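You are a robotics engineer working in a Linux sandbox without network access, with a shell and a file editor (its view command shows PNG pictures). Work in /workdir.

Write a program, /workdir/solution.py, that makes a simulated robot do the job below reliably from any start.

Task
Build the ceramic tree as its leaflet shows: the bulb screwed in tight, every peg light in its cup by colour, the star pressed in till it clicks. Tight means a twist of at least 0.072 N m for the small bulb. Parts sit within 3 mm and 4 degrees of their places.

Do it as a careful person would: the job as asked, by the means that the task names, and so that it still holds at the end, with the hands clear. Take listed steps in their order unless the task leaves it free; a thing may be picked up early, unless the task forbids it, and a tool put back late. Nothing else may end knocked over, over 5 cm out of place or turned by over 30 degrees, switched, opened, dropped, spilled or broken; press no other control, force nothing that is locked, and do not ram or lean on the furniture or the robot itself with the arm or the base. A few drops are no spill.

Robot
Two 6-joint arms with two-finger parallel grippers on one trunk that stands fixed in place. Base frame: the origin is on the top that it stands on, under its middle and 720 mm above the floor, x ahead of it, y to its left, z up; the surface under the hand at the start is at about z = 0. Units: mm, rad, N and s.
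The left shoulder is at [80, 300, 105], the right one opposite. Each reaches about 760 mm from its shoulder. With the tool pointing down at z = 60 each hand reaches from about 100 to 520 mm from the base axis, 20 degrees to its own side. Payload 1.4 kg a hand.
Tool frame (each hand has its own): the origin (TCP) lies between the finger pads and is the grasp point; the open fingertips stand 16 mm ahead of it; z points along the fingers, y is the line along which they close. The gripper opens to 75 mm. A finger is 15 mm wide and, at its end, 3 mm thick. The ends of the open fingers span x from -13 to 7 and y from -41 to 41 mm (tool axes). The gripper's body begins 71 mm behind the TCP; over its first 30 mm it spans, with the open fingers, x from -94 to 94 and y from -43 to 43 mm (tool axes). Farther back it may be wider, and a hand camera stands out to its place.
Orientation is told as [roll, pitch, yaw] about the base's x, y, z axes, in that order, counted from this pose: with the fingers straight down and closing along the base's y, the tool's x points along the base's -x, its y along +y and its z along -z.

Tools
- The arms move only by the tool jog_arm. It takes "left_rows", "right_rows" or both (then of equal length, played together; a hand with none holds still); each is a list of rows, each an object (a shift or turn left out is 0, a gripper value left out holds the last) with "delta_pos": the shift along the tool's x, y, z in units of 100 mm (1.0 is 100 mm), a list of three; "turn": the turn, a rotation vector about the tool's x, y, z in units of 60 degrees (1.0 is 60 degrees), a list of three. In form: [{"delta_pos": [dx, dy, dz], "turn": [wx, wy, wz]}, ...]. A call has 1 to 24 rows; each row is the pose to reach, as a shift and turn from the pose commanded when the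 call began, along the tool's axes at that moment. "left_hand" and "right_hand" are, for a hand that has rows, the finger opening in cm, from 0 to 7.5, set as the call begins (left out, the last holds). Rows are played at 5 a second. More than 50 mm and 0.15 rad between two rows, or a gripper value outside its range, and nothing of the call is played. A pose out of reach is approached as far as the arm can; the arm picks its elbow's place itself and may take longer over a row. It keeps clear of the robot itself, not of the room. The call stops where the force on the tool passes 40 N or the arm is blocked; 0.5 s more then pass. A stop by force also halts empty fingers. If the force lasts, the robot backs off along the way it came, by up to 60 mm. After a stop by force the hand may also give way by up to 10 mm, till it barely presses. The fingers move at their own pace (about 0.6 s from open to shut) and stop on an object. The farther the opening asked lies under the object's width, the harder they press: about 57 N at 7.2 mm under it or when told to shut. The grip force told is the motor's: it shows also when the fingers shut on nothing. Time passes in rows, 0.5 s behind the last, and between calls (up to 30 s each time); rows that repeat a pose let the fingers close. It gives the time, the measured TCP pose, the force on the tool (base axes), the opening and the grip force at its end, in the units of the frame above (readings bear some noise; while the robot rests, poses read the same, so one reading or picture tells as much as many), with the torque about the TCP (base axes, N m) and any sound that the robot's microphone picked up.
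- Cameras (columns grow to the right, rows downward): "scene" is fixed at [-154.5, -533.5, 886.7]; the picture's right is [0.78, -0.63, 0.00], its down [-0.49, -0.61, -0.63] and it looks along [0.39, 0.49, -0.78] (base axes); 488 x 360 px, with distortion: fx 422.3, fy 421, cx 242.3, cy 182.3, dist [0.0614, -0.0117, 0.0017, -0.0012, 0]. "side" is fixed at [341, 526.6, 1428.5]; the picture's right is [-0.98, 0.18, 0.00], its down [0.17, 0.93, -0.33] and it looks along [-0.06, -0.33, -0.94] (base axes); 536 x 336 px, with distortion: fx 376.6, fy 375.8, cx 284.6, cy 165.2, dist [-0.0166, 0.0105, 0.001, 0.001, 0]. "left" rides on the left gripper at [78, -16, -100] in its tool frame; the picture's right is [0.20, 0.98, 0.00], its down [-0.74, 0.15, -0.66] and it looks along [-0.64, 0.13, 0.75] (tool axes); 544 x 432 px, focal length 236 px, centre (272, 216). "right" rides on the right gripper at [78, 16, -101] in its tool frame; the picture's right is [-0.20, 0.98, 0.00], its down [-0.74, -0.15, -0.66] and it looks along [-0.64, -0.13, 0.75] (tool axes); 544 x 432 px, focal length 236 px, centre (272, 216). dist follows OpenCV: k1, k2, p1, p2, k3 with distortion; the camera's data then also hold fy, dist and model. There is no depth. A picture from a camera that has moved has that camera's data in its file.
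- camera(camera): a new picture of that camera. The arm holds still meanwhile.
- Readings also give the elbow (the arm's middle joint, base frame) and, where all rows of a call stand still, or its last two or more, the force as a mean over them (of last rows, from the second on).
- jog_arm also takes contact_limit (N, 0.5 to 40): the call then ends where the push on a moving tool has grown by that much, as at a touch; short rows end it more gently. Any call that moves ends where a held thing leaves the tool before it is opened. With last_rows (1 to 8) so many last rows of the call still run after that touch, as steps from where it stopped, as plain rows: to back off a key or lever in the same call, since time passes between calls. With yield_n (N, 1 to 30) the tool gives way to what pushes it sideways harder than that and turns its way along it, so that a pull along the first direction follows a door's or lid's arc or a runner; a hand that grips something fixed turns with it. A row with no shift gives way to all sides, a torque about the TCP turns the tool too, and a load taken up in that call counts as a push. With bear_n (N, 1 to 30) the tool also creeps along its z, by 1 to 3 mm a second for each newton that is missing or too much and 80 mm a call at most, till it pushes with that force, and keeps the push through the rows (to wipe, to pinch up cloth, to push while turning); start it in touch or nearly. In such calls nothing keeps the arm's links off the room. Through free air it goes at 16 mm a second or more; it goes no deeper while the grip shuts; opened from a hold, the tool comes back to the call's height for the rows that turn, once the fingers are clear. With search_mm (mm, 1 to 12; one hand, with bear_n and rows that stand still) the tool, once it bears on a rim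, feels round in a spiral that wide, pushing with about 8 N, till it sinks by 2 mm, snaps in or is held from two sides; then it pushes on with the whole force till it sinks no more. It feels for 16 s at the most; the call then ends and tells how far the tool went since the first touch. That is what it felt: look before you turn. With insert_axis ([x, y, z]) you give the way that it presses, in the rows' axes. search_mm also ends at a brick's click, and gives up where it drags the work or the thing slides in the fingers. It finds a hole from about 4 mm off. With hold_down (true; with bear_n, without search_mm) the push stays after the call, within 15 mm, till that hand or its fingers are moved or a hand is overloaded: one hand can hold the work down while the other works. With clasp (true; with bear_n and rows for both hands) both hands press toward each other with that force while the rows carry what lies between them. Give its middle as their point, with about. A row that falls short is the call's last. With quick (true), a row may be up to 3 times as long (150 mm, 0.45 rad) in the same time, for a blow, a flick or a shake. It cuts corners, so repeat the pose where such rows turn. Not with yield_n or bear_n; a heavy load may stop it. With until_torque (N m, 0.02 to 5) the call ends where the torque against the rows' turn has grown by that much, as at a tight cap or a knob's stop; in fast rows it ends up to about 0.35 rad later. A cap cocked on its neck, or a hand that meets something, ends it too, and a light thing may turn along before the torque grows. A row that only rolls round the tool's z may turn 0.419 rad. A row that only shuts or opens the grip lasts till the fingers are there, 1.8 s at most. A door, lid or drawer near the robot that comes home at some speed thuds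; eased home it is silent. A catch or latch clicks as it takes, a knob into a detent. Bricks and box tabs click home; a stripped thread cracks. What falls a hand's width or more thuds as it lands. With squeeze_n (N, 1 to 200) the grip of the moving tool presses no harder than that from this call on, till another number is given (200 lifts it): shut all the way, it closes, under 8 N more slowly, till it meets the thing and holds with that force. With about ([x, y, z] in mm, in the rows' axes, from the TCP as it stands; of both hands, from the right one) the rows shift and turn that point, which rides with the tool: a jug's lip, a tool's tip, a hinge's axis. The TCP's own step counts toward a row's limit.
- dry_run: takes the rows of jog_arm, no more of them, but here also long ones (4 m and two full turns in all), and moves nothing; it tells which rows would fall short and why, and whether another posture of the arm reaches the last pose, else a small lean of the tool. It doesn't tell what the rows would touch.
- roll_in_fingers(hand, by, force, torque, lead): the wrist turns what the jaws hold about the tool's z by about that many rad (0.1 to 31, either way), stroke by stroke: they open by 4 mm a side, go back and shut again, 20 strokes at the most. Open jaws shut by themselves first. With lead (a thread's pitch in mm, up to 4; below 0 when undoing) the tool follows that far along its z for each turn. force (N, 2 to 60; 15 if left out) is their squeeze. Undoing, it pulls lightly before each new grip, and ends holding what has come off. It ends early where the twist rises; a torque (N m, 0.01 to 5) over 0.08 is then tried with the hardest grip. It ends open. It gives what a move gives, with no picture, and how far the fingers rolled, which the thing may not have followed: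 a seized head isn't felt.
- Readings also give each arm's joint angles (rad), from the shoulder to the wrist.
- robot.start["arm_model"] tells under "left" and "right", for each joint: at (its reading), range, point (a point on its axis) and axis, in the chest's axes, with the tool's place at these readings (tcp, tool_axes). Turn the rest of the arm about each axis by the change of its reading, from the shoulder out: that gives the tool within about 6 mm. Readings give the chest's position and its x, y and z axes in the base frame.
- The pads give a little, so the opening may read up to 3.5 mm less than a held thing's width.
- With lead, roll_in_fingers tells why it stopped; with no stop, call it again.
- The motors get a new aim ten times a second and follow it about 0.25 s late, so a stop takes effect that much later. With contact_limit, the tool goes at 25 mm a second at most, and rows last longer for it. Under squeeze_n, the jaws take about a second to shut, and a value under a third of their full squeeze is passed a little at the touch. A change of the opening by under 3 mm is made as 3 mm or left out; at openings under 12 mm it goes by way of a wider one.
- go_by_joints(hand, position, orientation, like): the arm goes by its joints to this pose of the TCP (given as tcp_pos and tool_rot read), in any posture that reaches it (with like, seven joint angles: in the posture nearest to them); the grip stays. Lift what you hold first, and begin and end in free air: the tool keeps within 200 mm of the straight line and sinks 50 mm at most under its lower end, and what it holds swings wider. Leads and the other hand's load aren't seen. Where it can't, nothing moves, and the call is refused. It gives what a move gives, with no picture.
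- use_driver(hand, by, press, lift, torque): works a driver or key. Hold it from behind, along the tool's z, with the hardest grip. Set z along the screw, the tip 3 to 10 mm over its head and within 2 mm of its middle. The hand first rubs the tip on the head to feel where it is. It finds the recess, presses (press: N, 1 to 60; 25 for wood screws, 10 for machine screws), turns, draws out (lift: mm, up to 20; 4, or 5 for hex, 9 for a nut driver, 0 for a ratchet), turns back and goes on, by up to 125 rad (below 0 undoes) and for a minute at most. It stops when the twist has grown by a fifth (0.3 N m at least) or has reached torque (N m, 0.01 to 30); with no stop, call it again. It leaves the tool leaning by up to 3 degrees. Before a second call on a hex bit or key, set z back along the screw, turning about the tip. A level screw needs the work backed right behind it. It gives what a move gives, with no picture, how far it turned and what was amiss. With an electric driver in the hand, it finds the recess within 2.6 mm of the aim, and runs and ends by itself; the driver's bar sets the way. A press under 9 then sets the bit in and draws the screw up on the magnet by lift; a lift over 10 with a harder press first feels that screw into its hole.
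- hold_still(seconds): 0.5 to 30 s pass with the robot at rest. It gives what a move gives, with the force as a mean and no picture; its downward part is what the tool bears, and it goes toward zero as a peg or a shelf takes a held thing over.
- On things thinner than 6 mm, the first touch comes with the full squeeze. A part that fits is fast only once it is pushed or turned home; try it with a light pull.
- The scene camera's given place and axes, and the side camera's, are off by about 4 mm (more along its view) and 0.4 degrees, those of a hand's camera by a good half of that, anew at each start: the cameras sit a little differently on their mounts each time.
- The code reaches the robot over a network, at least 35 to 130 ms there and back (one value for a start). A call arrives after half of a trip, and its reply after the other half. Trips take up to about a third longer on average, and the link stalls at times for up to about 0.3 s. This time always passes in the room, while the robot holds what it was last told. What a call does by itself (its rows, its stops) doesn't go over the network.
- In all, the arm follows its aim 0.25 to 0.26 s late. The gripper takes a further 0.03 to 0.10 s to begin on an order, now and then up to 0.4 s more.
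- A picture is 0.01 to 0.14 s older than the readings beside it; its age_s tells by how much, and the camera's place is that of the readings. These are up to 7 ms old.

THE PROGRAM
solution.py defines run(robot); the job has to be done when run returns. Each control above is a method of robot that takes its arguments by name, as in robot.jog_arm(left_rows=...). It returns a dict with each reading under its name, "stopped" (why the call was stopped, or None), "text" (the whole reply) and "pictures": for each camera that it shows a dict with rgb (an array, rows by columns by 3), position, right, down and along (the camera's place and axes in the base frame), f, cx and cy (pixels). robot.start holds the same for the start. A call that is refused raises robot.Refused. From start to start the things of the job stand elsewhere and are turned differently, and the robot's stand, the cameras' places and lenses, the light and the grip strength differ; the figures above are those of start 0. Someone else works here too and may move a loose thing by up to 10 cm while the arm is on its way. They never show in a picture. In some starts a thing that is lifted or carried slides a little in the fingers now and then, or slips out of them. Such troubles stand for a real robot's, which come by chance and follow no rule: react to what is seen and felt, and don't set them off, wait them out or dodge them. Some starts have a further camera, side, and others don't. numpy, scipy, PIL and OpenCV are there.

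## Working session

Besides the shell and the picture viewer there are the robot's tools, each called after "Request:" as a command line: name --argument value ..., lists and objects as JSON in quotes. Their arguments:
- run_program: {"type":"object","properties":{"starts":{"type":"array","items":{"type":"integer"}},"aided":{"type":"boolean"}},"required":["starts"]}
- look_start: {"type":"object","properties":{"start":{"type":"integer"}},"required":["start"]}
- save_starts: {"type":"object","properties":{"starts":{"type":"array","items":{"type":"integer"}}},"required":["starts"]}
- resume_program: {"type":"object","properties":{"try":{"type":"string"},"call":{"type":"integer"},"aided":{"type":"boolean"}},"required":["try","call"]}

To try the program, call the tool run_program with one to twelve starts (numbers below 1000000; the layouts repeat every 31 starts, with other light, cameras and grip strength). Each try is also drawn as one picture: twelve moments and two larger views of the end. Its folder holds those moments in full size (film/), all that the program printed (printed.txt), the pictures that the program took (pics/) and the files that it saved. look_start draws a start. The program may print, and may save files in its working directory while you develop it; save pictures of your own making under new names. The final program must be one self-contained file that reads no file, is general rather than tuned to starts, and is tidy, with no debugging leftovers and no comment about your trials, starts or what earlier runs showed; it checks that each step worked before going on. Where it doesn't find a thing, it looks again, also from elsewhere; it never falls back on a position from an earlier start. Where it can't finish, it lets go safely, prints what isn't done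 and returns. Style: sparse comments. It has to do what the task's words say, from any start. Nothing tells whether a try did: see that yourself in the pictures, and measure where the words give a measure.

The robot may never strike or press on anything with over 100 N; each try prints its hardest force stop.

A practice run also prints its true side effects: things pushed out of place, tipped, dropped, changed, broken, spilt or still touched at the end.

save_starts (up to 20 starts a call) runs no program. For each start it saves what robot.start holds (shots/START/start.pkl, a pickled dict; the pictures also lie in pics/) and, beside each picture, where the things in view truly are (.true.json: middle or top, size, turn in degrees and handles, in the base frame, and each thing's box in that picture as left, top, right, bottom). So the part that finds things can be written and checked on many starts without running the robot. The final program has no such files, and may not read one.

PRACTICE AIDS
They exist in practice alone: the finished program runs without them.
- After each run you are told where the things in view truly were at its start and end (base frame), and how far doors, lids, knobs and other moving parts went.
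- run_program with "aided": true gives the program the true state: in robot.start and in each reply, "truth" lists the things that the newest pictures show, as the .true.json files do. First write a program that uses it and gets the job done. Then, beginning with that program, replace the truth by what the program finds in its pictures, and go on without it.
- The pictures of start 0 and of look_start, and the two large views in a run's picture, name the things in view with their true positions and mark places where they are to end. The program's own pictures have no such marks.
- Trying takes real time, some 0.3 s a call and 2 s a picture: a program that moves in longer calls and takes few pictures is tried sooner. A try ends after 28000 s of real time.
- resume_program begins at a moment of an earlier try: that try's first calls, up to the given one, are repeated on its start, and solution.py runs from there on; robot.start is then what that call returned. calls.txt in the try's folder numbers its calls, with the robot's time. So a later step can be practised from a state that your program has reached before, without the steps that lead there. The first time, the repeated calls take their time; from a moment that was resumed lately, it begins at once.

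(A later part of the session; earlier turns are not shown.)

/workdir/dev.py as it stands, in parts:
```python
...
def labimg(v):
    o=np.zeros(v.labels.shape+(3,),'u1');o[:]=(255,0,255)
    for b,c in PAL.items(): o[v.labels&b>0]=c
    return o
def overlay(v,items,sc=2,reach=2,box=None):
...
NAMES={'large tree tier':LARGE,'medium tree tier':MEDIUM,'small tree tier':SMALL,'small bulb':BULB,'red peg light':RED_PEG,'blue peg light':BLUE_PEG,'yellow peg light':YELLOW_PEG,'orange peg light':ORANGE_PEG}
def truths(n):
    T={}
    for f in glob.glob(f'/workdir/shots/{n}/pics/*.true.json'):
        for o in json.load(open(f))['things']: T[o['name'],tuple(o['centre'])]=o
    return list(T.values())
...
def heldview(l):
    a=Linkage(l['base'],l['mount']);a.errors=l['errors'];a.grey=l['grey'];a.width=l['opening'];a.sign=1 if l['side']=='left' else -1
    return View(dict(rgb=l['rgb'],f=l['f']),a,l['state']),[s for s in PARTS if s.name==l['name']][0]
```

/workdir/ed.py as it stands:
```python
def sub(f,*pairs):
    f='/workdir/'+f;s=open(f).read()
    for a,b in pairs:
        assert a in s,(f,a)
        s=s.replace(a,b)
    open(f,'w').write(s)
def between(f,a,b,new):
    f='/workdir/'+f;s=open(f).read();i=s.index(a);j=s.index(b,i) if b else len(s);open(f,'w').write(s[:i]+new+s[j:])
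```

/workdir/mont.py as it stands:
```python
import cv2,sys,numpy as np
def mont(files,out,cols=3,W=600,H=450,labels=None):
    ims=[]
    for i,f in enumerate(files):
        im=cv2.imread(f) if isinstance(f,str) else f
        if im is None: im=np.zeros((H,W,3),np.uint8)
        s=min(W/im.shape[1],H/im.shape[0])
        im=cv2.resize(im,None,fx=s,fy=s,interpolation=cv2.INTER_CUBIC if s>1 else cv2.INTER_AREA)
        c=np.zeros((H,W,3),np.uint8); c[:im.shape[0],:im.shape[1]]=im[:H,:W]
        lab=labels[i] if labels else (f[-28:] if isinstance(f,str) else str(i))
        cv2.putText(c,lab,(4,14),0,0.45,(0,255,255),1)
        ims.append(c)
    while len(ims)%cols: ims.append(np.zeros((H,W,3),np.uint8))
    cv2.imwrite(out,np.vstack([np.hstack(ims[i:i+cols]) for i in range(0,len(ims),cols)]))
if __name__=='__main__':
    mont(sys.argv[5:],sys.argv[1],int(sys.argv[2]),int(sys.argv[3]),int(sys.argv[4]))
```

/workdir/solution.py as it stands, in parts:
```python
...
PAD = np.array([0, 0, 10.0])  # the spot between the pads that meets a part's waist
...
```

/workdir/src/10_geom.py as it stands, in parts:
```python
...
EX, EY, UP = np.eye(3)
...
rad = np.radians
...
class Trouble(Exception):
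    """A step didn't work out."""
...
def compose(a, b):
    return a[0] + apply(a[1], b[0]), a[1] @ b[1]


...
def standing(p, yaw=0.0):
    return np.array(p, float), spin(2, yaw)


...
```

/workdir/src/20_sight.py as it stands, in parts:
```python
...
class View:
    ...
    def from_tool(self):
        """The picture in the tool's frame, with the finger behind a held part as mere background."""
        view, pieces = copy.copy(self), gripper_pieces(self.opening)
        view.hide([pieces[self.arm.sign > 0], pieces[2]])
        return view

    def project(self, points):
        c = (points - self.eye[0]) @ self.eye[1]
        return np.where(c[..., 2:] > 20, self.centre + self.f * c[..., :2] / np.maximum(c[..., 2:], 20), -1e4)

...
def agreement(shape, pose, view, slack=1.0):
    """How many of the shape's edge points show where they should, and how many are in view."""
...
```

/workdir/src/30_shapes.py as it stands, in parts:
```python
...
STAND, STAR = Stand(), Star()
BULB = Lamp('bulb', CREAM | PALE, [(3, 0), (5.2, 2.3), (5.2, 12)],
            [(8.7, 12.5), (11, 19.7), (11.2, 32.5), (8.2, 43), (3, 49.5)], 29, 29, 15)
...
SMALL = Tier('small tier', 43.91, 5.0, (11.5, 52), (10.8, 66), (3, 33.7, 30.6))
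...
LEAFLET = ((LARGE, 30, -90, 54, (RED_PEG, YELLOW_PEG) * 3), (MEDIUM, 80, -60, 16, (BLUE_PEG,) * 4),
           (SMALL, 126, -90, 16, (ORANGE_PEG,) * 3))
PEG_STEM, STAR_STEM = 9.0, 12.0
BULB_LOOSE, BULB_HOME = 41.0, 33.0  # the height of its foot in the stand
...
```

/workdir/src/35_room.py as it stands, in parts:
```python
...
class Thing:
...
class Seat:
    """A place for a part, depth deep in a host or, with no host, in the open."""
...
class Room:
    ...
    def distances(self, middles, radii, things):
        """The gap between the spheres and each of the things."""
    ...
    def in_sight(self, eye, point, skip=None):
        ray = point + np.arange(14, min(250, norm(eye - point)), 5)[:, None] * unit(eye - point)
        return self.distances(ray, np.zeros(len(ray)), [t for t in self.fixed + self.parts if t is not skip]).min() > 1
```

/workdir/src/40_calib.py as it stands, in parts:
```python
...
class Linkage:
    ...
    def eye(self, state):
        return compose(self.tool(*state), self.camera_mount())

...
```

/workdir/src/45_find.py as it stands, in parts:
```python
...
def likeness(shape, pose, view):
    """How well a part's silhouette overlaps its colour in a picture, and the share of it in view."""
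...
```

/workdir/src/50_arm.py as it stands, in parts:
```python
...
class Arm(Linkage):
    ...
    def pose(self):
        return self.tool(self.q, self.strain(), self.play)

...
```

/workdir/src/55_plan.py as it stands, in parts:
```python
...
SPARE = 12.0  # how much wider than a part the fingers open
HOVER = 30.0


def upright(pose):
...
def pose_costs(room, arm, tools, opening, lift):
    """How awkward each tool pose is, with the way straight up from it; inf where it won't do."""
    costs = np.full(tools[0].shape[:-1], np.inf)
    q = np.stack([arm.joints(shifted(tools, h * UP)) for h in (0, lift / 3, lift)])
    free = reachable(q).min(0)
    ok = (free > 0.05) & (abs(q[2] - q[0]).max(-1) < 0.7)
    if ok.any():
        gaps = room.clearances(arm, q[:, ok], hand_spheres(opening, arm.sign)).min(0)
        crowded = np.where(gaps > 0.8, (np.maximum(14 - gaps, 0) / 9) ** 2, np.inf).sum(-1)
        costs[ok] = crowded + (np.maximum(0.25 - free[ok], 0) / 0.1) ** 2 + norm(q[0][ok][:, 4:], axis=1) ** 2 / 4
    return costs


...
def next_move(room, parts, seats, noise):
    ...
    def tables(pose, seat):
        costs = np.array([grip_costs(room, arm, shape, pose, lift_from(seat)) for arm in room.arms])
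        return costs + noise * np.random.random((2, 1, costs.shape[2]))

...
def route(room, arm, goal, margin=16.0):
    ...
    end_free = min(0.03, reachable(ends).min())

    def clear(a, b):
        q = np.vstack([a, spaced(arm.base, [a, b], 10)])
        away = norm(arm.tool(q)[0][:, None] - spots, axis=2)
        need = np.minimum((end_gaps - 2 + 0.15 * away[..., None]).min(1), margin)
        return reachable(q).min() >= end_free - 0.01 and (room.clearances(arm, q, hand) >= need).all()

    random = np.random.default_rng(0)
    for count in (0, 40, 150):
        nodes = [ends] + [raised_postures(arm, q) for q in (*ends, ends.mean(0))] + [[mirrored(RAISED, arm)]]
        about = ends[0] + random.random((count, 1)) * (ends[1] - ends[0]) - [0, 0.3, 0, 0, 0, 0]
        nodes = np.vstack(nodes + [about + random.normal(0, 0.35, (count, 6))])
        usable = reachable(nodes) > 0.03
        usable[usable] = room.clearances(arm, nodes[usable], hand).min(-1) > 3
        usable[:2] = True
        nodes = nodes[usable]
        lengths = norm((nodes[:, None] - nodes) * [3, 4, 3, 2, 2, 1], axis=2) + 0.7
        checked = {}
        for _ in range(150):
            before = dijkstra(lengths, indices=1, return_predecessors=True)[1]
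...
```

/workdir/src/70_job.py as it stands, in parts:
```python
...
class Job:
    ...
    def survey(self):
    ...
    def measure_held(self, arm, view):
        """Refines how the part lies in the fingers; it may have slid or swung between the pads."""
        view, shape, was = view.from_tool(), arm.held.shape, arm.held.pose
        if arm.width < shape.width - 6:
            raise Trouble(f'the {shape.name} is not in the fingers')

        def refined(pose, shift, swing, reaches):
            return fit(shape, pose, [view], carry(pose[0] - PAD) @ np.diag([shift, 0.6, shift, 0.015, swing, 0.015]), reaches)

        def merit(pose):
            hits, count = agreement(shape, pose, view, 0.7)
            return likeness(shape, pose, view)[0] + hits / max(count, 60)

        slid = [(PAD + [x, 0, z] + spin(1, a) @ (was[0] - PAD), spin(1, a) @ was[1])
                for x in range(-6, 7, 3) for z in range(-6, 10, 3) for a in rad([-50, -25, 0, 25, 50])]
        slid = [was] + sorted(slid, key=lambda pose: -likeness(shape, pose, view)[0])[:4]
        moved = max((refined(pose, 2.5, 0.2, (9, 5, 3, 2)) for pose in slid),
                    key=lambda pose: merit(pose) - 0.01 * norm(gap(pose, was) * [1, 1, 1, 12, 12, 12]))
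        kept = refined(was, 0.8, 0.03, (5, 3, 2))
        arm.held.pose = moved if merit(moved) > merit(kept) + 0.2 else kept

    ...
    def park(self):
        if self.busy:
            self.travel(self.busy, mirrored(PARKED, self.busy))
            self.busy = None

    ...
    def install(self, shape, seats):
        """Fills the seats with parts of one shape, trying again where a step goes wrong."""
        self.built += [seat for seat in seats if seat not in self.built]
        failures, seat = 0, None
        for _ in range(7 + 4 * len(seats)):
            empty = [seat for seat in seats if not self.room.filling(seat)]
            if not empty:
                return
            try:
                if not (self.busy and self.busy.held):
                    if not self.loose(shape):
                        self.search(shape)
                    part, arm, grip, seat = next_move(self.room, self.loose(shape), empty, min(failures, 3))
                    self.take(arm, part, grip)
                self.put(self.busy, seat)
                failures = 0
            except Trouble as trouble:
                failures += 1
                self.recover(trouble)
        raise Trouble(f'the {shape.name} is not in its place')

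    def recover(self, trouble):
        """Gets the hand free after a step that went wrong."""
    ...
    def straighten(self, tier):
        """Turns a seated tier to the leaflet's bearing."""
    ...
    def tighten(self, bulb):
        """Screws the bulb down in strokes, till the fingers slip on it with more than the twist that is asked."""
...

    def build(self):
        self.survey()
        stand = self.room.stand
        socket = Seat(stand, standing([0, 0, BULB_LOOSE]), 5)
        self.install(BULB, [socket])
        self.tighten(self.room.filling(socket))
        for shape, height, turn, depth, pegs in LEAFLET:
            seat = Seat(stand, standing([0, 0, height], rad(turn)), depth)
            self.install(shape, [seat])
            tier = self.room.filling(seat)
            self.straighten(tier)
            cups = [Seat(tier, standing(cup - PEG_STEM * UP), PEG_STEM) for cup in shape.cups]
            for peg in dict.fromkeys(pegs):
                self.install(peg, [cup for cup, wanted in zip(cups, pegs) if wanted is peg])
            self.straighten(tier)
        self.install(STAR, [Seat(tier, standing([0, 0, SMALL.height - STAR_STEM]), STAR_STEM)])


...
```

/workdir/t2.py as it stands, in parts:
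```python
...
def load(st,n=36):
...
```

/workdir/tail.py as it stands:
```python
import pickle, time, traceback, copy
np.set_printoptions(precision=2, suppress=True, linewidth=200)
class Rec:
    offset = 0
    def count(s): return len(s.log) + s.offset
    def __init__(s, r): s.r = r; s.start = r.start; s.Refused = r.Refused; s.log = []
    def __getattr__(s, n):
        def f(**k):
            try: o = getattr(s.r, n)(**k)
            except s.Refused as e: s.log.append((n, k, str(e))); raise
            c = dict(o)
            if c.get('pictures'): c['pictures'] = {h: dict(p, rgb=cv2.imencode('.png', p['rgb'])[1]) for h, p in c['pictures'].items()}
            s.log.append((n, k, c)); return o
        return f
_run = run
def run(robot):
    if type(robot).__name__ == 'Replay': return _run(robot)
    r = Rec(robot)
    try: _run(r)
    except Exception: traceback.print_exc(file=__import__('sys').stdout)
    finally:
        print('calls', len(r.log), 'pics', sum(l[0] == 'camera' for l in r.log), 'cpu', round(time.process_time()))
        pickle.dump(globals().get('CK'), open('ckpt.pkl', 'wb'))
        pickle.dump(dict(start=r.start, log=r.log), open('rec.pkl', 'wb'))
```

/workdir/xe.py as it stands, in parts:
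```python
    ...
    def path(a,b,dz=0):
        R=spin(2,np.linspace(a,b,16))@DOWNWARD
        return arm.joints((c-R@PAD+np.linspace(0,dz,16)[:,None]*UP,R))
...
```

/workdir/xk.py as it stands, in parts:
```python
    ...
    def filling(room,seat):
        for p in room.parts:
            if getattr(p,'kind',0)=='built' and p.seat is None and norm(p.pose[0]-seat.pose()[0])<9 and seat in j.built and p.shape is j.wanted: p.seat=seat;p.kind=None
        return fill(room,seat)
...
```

```bash
cd /workdir && cat dev.py t16.py; ls runs; df -h . | tail -1
```

```text
import glob,pickle,time,json,sys
exec(''.join(open(f).read() for f in sorted(glob.glob('/workdir/src/*.py'))))
from mont import mont
np.set_printoptions(precision=3,suppress=True,linewidth=200)
def campose(pic): return np.array(pic['position'],float),Rotation.from_matrix(np.array([pic['right'],pic['down'],pic['along']]).T).as_matrix()
def toolpose(r,h): return np.array(r[h+'_tcp_pos'],float),Rotation.from_euler('xyz',r[h+'_tool_rot']).as_matrix()@DOWNWARD
PAL={WOOD:(60,110,150),TABLE:(150,130,90),DARK:(50,50,50),PALE:(255,255,255),GREEN:(0,160,0),RED:(0,0,255),ORANGE:(0,128,255),YELLOW:(0,255,255),BLUE:(255,0,0)}
def labimg(v):
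    o=np.zeros(v.labels.shape+(3,),'u1');o[:]=(255,0,255)
    for b,c in PAL.items(): o[v.labels&b>0]=c
    return o
def overlay(v,items,sc=2,reach=2,box=None):
    im=cv2.resize(v.rgb[...,::-1].clip(0,255).astype('u1'),None,fx=sc,fy=sc,interpolation=cv2.INTER_CUBIC)
    def dot(u,c,r=12):
        if abs(u).max()<900: cv2.circle(im,tuple(int(a) for a in ((u+.5)*sc-.5)*16),r,c,-1,cv2.LINE_AA,4)
    for sh,pose in items:
        E=sh.edges(v,pose)
        for u in v.project(pose[0]+E[:,:3]@pose[1].T): dot(u,(255,0,255))
        for p in v.match(E,pose,reach): dot(p[3:5]*v.f+v.centre,(255,255,0),14)
    if box is not None:
        c,r=box; u=((v.project(np.array(c,float))+.5)*sc).astype(int); r=int(r*sc)
        im=cv2.copyMakeBorder(im,r,r,r,r,cv2.BORDER_CONSTANT); u=np.clip(u,0,[im.shape[1]-2*r,im.shape[0]-2*r]); im=im[u[1]:u[1]+2*r,u[0]:u[0]+2*r]
    return im
class End(BaseException): pass
class Replay:
    replay=True
    class Refused(Exception): pass
    def count(s): return s.i
    def __init__(s,d,stop=None):
        D=pickle.load(open(d+'/rec.pkl','rb'));s.start=D['start'];s.log=D['log'];s.i=0;s.stop=stop
    def __getattr__(s,n):
        def f(**k):
            if s.i>=len(s.log) or s.i==s.stop: raise End('end of log')
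            m,kk,o=s.log[s.i]
            if m!=n: raise End(f'diverged at {s.i}: {n} vs {m}')
            s.i+=1
            if isinstance(o,str): raise s.Refused(o)
            o=dict(o)
            if o.get('pictures'): o['pictures']={h:dict(p,rgb=cv2.imdecode(p['rgb'],1)) for h,p in o['pictures'].items()}
            return o
        return f
def logviews(d):
    """Rebuilds arms and views from a recorded run."""
    R=Replay(d);arms={h:Arm(R,h) for h in('left','right')};V=[]
    for i,(n,k,o) in enumerate(R.log):
        if isinstance(o,str): continue
        if n=='camera':
            if k['camera'] in arms:
                R.i=i;v=arms[k['camera']].look();v.call=i+1;V.append(v)
            continue
        if n=='dry_run': continue
        for h,a in arms.items():
            if n=='go_by_joints' and k['hand']==h: a.aim=inverse(a.base,(np.array(k['position']),Rotation.from_euler('xyz',k['orientation']).as_matrix()@DOWNWARD))
            elif n=='jog_arm' and h+'_rows' in k:
                r=k[h+'_rows'][-1];a.aim=inverse(a.base,compose(forward(a.base,a.aim),(np.array(r['delta_pos'])*100,rot(np.array(r['turn'])*rad(60)))))
            elif k.get('hand')!=h: continue
            a.note(o)
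    return list(arms.values()),V
def calibrated(d,n=22):
    arms,V=logviews(d);B=[rough_board(WORK_BOARD,V[:n],1),rough_board(PARTS_BOARD,V[:n],-1)];C=Calibration(arms,B);C.learn(V[:n],(50,30,14,6,3,2))
    return arms,V,C
NAMES={'large tree tier':LARGE,'medium tree tier':MEDIUM,'small tree tier':SMALL,'small bulb':BULB,'red peg light':RED_PEG,'blue peg light':BLUE_PEG,'yellow peg light':YELLOW_PEG,'orange peg light':ORANGE_PEG}
def truths(n):
    T={}
    for f in glob.glob(f'/workdir/shots/{n}/pics/*.true.json'):
        for o in json.load(open(f))['things']: T[o['name'],tuple(o['centre'])]=o
    return list(T.values())
def nominal(wx=355,wy=245,pb=(375,-340,0)):
    R=Replay('/workdir/runs/012_start3');arms=[Arm(R,h) for h in('left','right')]
    for a in arms: a.q=mirrored(PARKED,a)
    return arms,Room(arms,[Thing(WORK_BOARD,standing([wx,wy,0])),Thing(PARTS_BOARD,standing([pb[0],pb[1],0],pb[2]))])
def showc(c): return ''.join('.' if not np.isfinite(x) else str(int(x)) if x<10 else '#' for x in c)
NAMES['yellow star']=STAR
def describe(p):
    c=p.point(p.shape.height/2);a=p.pose[1][:,2];t=np.degrees(angle(a))
    return f"{p.shape.name[:3]}{p.shape.name.split()[-1][:1]}({c[0]:.0f},{c[1]:.0f},{c[2]:.1f}"+(' S' if p.seat else f" T{t:.0f} y{np.degrees(np.arctan2(a[1],a[0]) if t>30 else yaw_of(p.pose[1])):.0f}")+')'
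def compare(room,n):
    T=[o for o in truths(n) if o['name'] in NAMES];D=[]
    for o in T:
        P=[p for p in room.parts if p.shape is NAMES[o['name']]]
        if not P: print('  MISSING',o['name'],o['centre']);continue
        p=min(P,key=lambda p:norm(p.point(p.shape.height/2)-o['centre']));D.append((o,p,p.point(p.shape.height/2)-o['centre']))
    A=np.array([[[1,0,-o['centre'][1]],[0,1,o['centre'][0]]] for o,_,_ in D],float);d=np.array([x[2][:2] for x in D]);ok=norm(d-np.median(d,0),axis=1)<12
    x=np.linalg.lstsq(A[ok].reshape(-1,3),d[ok].ravel(),rcond=None)[0];worst=0
    for (o,p,e),a in zip(D,A):
        e=e-np.r_[a@x,0];t=np.degrees(angle(p.pose[1][:,2]))-o['tilt']
        y=np.degrees(wrap(yaw_of(p.pose[1])-x[2]-rad(o['yaw']),2*np.pi/p.shape.turns)) if isinstance(p.shape,Tier) else 0
        if norm(e)>(2.5 if p.shape is not STAR else 4) or abs(t)>7 or abs(y)>2: print('  OFF',o['name'],o['centre'],o['tilt'],e.round(1),round(t),round(y,1))
        else: worst=max(worst,norm(e))
    print('start',n,'found',len(room.parts),'of 18; frame',(x*[1,1,1e3]).round(1),'worst',round(worst,1))

def rerun(d,stop=None,hook=None,quiet=True):
    """Replays a run with its own code; returns its globals and its Job."""
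    import io,contextlib
    G={'__name__':'old'};exec(open(d+'/solution.py').read(),G);R=Replay(d,stop);J=[];f=G['Job'].__init__
    def init(s,r): f(s,r);J.append(s)
    G['Job'].__init__=init;G['_n']=lambda j:j.robot.i
    if hook: hook(G)
    try:
        with contextlib.redirect_stdout(io.StringIO() if quiet else sys.stdout): G['_run'](R)
    except End as e: print(e)
    return G,J[0]
def heldview(l):
    a=Linkage(l['base'],l['mount']);a.errors=l['errors'];a.grey=l['grey'];a.width=l['opening'];a.sign=1 if l['side']=='left' else -1
    return View(dict(rgb=l['rgb'],f=l['f']),a,l['state']),[s for s in PARTS if s.name==l['name']][0]
from dev import *
import types
L=pickle.load(open('held13.pkl','rb'));rng=np.random.default_rng(1);out=[]
for l in L:
    if l['n'] in(581,586,617,627): continue
    v,sh=heldview(l);arm=v.arm;arm.held=Thing(sh,l['before']);t0=time.time();Job.measure_held(None,arm,v);a=arm.held.pose;t=v.from_tool();dt=time.time()-t0
    g=carry(PAD-a[0])@gap(a,l['before']);res=[]
    for k in range(2):
        d=l['before'][1][:,2]*rng.uniform(2,5);w=rng.uniform(-.3,.3)*k;p=(PAD+d*[1,0,1]+spin(1,w)@(a[0]-PAD),spin(1,w)@a[1]);arm.held=Thing(sh,p);Job.measure_held(None,arm,v);e=gap(arm.held.pose,a);res.append(f'{norm(e[:3]):.1f}/{np.degrees(norm(e[3:])):.0f}')
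    out.append(f"{l['n']}{sh.name[:3]} {norm(g[:3]):.1f}/{np.degrees(norm(g[3:])):.0f} L{likeness(sh,a,t)[0]:.2f} {' '.join(res)}")
for i in range(0,len(out),4): print(' | '.join(out[i:i+4]))
print(dt)
003_start0
004_start0
005_start0
006_start0
006_start26
006_start5
007_start0
008_start0
009_start0
009_start26
010_start26
011_start3
011_start7
012_start3
012_start7
013_start3
014_start3
015_start3
/dev/vda        252G  2.9G   79G   4% /
```

```bash
cd /workdir && cat > t20.py <<'E'
from dev import *
L=pickle.load(open('held13.pkl','rb'));ims=[]
for l in L:
    if l['n'] not in(347,512): continue
    v,sh=heldview(l);arm=v.arm;arm.held=Thing(sh,l['before']);Job.measure_held(None,arm,v);a=arm.held.pose;t=v.from_tool()
    for p in (l['before'],a):
        print(l['n'],likeness(sh,p,t),agreement(sh,p,t,.7))
        ims.append(overlay(t,[(sh,p)],5,2,(PAD,45)))
    u=t.project(PAD).astype(int);ims.append(cv2.resize(labimg(t)[u[1]-45:u[1]+45,u[0]-45:u[0]+45],(450,450),interpolation=0))
cv2.imwrite('v/a.png',np.vstack([np.hstack(ims[:3]),np.hstack(ims[3:])]))
E
python3 t20.py
```

```text
347 (np.float64(0.435126582278481), np.float64(0.8758716875871687)) [20 70]
347 (np.float64(0.7947882736156352), np.float64(0.6732673267326733)) [16 32]
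512 (np.float64(0.5570934256055363), np.float64(0.7950138504155124)) [20 60]
512 (np.float64(0.563922942206655), np.float64(0.7864077669902912)) [21 59]
```

View /workdir/v/a.png

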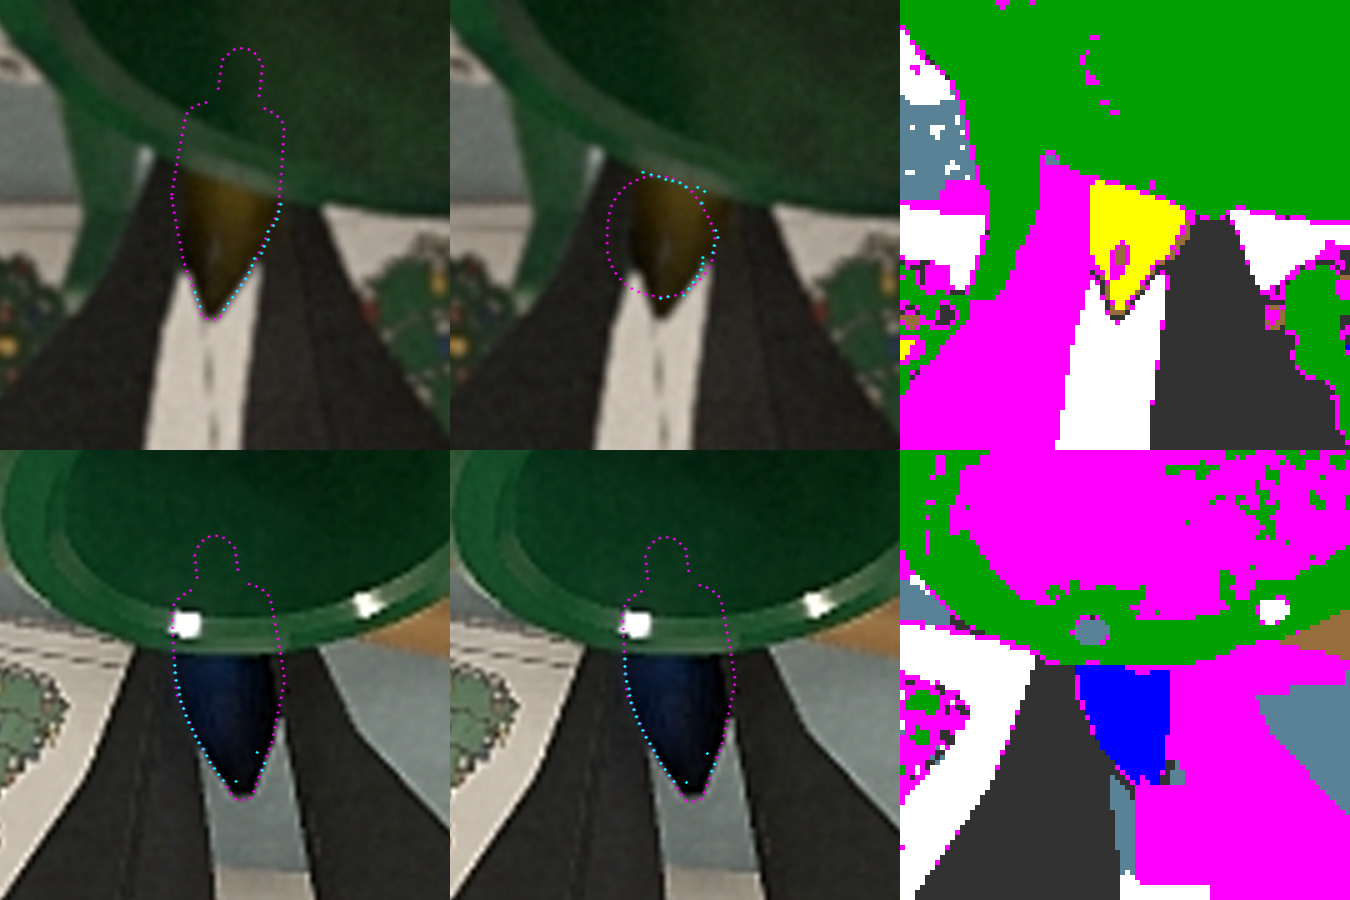

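```bash
cd /workdir && cat > e1.py <<'E'
from ed import *
sub('src/55_plan.py',
("HOVER = 30.0\n","HOVER = 30.0\nRANDOM = np.random.default_rng(0)\n"),
("np.random.random((2, 1","RANDOM.random((2, 1"),
("    random = np.random.default_rng(0)\n",""),
("random.random((count","RANDOM.random((count"),("random.normal(","RANDOM.normal("),
("""        costs[ok] = crowded + (np""","""        eye, stem = compose(tools, arm.mount)[0][ok], compose(tools, (PAD, np.eye(3)))[0][ok] - 12 * UP
        sight = np.linspace(eye, stem, 12, axis=1)[:, 1:9] + 10 * UP
        hidden = room.distances(sight, np.zeros(8), room.parts + room.furniture[:1]).min(-1) < 6
        costs[ok] = crowded + 2 * hidden + (np"""))
sub('src/70_job.py',
("""        view, shape, was = view.from_tool(), arm.held.shape, arm.held.pose
        if arm.width < shape.width - 6:
            raise Trouble(f'the {shape.name} is not in the fingers')
""","""        shape, was = arm.held.shape, arm.held.pose
        if arm.width < shape.width - 6:
            raise Trouble(f'the {shape.name} is not in the fingers')
        if not self.room.in_sight(view.eye[0], compose(arm.pose(), was)[0] + 5 * UP):
            return
        view = view.from_tool()
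"""),
("failures, seat = 0, None","failures, seat = 0, seats[0]"),
)
between('src/70_job.py',"    def build(self):",None,'''    def screw_in(self, socket):
        self.install(BULB, [socket])
        self.tighten(self.room.filling(socket))

    def stack(self, shape, seat):
        self.install(shape, [seat])
        self.straighten(self.room.filling(seat))

    def insist(self, step, *details):
        for _ in range(2):
            try:
                return step(*details)
            except Trouble as trouble:
                self.recover(trouble)
        step(*details)

    def build(self):
        self.survey()
        stand = self.room.stand
        self.insist(self.screw_in, Seat(stand, standing([0, 0, BULB_LOOSE]), 5))
        for shape, height, turn, depth, pegs in LEAFLET:
            seat = Seat(stand, standing([0, 0, height], rad(turn)), depth)
            self.insist(self.stack, shape, seat)
            tier = self.room.filling(seat)
            cups = [Seat(tier, standing(cup - PEG_STEM * UP), PEG_STEM) for cup in shape.cups]
            for peg in dict.fromkeys(pegs):
                self.install(peg, [cup for cup, wanted in zip(cups, pegs) if wanted is peg])
            self.insist(self.stack, shape, seat)
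        self.install(STAR, [Seat(tier, standing([0, 0, SMALL.height - STAR_STEM]), STAR_STEM)])


def run(robot):
    job = Job(robot)
    try:
        job.build()
    except Trouble as trouble:
        print(f'Not done: {trouble}.')
    job.park()
''')
E
python3 e1.py && ./mk.sh xd.py xk.py tail.py && cat > t21.py <<'E'
from dev import *
import os
for n in range(31):
    if not os.path.isdir(f'shots/{n}'): continue
    T=truths(n);ly=[o for o in T if o['name'] in NAMES and o['tilt']>30]
    st=[o for o in T if 'stand' in o['name']]
    print(n,len(T),'stand',st[0]['centre'] if st else None,' '.join(f"{o['name'].split()[0][:3]}{o['name'].split()[-1][0]}({o['centre'][0]:.0f},{o['centre'][1]:.0f})" for o in ly))
E
python3 t21.py
```

```text
1667 solution.py
0 16 stand None redl(240,503) smab(393,-416)
1 16 stand None 
2 16 stand None blul(269,-119)
3 16 stand None redl(228,506) smab(383,-364)
4 16 stand None 
5 16 stand None redl(255,504) blul(203,-200) blul(307,-320)
6 16 stand None redl(297,508) redl(278,178) smab(398,-434)
7 16 stand None blul(174,218)
8 16 stand None yell(336,-520)
9 16 stand None yell(204,-240) yell(298,-550) blul(159,194)
10 16 stand None yell(187,-401) smab(319,-335)
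11 16 stand None yell(305,-178) redl(163,321) oral(140,-365)
12 16 stand None redl(156,86) blul(289,-145)
13 16 stand None smab(402,-293)
14 14 stand [245.0, 137.0, 33.0] smab(331,-340)
15 16 stand [295.0, 87.0, 33.0] redl(181,125) smab(304,-385)
16 16 stand [245.0, 87.0, 33.0] blul(125,238) smab(336,-381)
17 16 stand None yell(145,-193) redl(122,261) oral(250,-257)
18 16 stand [295.0, 137.0, 33.0] yell(256,-446) smab(382,-331)
19 15 stand [295.0, 87.0, 33.0] smab(392,-424)
20 16 stand [295.0, 87.0, 33.0] smab(352,-458)
21 16 stand None 
22 11 stand [295.0, 87.0, 33.0] redl(251,497) blul(318,-336) smab(327,-418)
23 16 stand None yell(287,-518)
24 13 stand [295.0, 87.0, 33.0] oral(167,-432) smab(386,-385)
25 16 stand None smab(381,-372)
26 16 stand None redl(257,306) blul(268,-325) oral(264,-293) smab(352,-392)
27 16 stand None redl(169,201) oral(202,-414)
28 16 stand None smab(374,-466)
29 16 stand None redl(219,505) oral(308,328) smab(402,-435)
30 14 stand [295.0, 87.0, 33.0] smab(398,-462)
```

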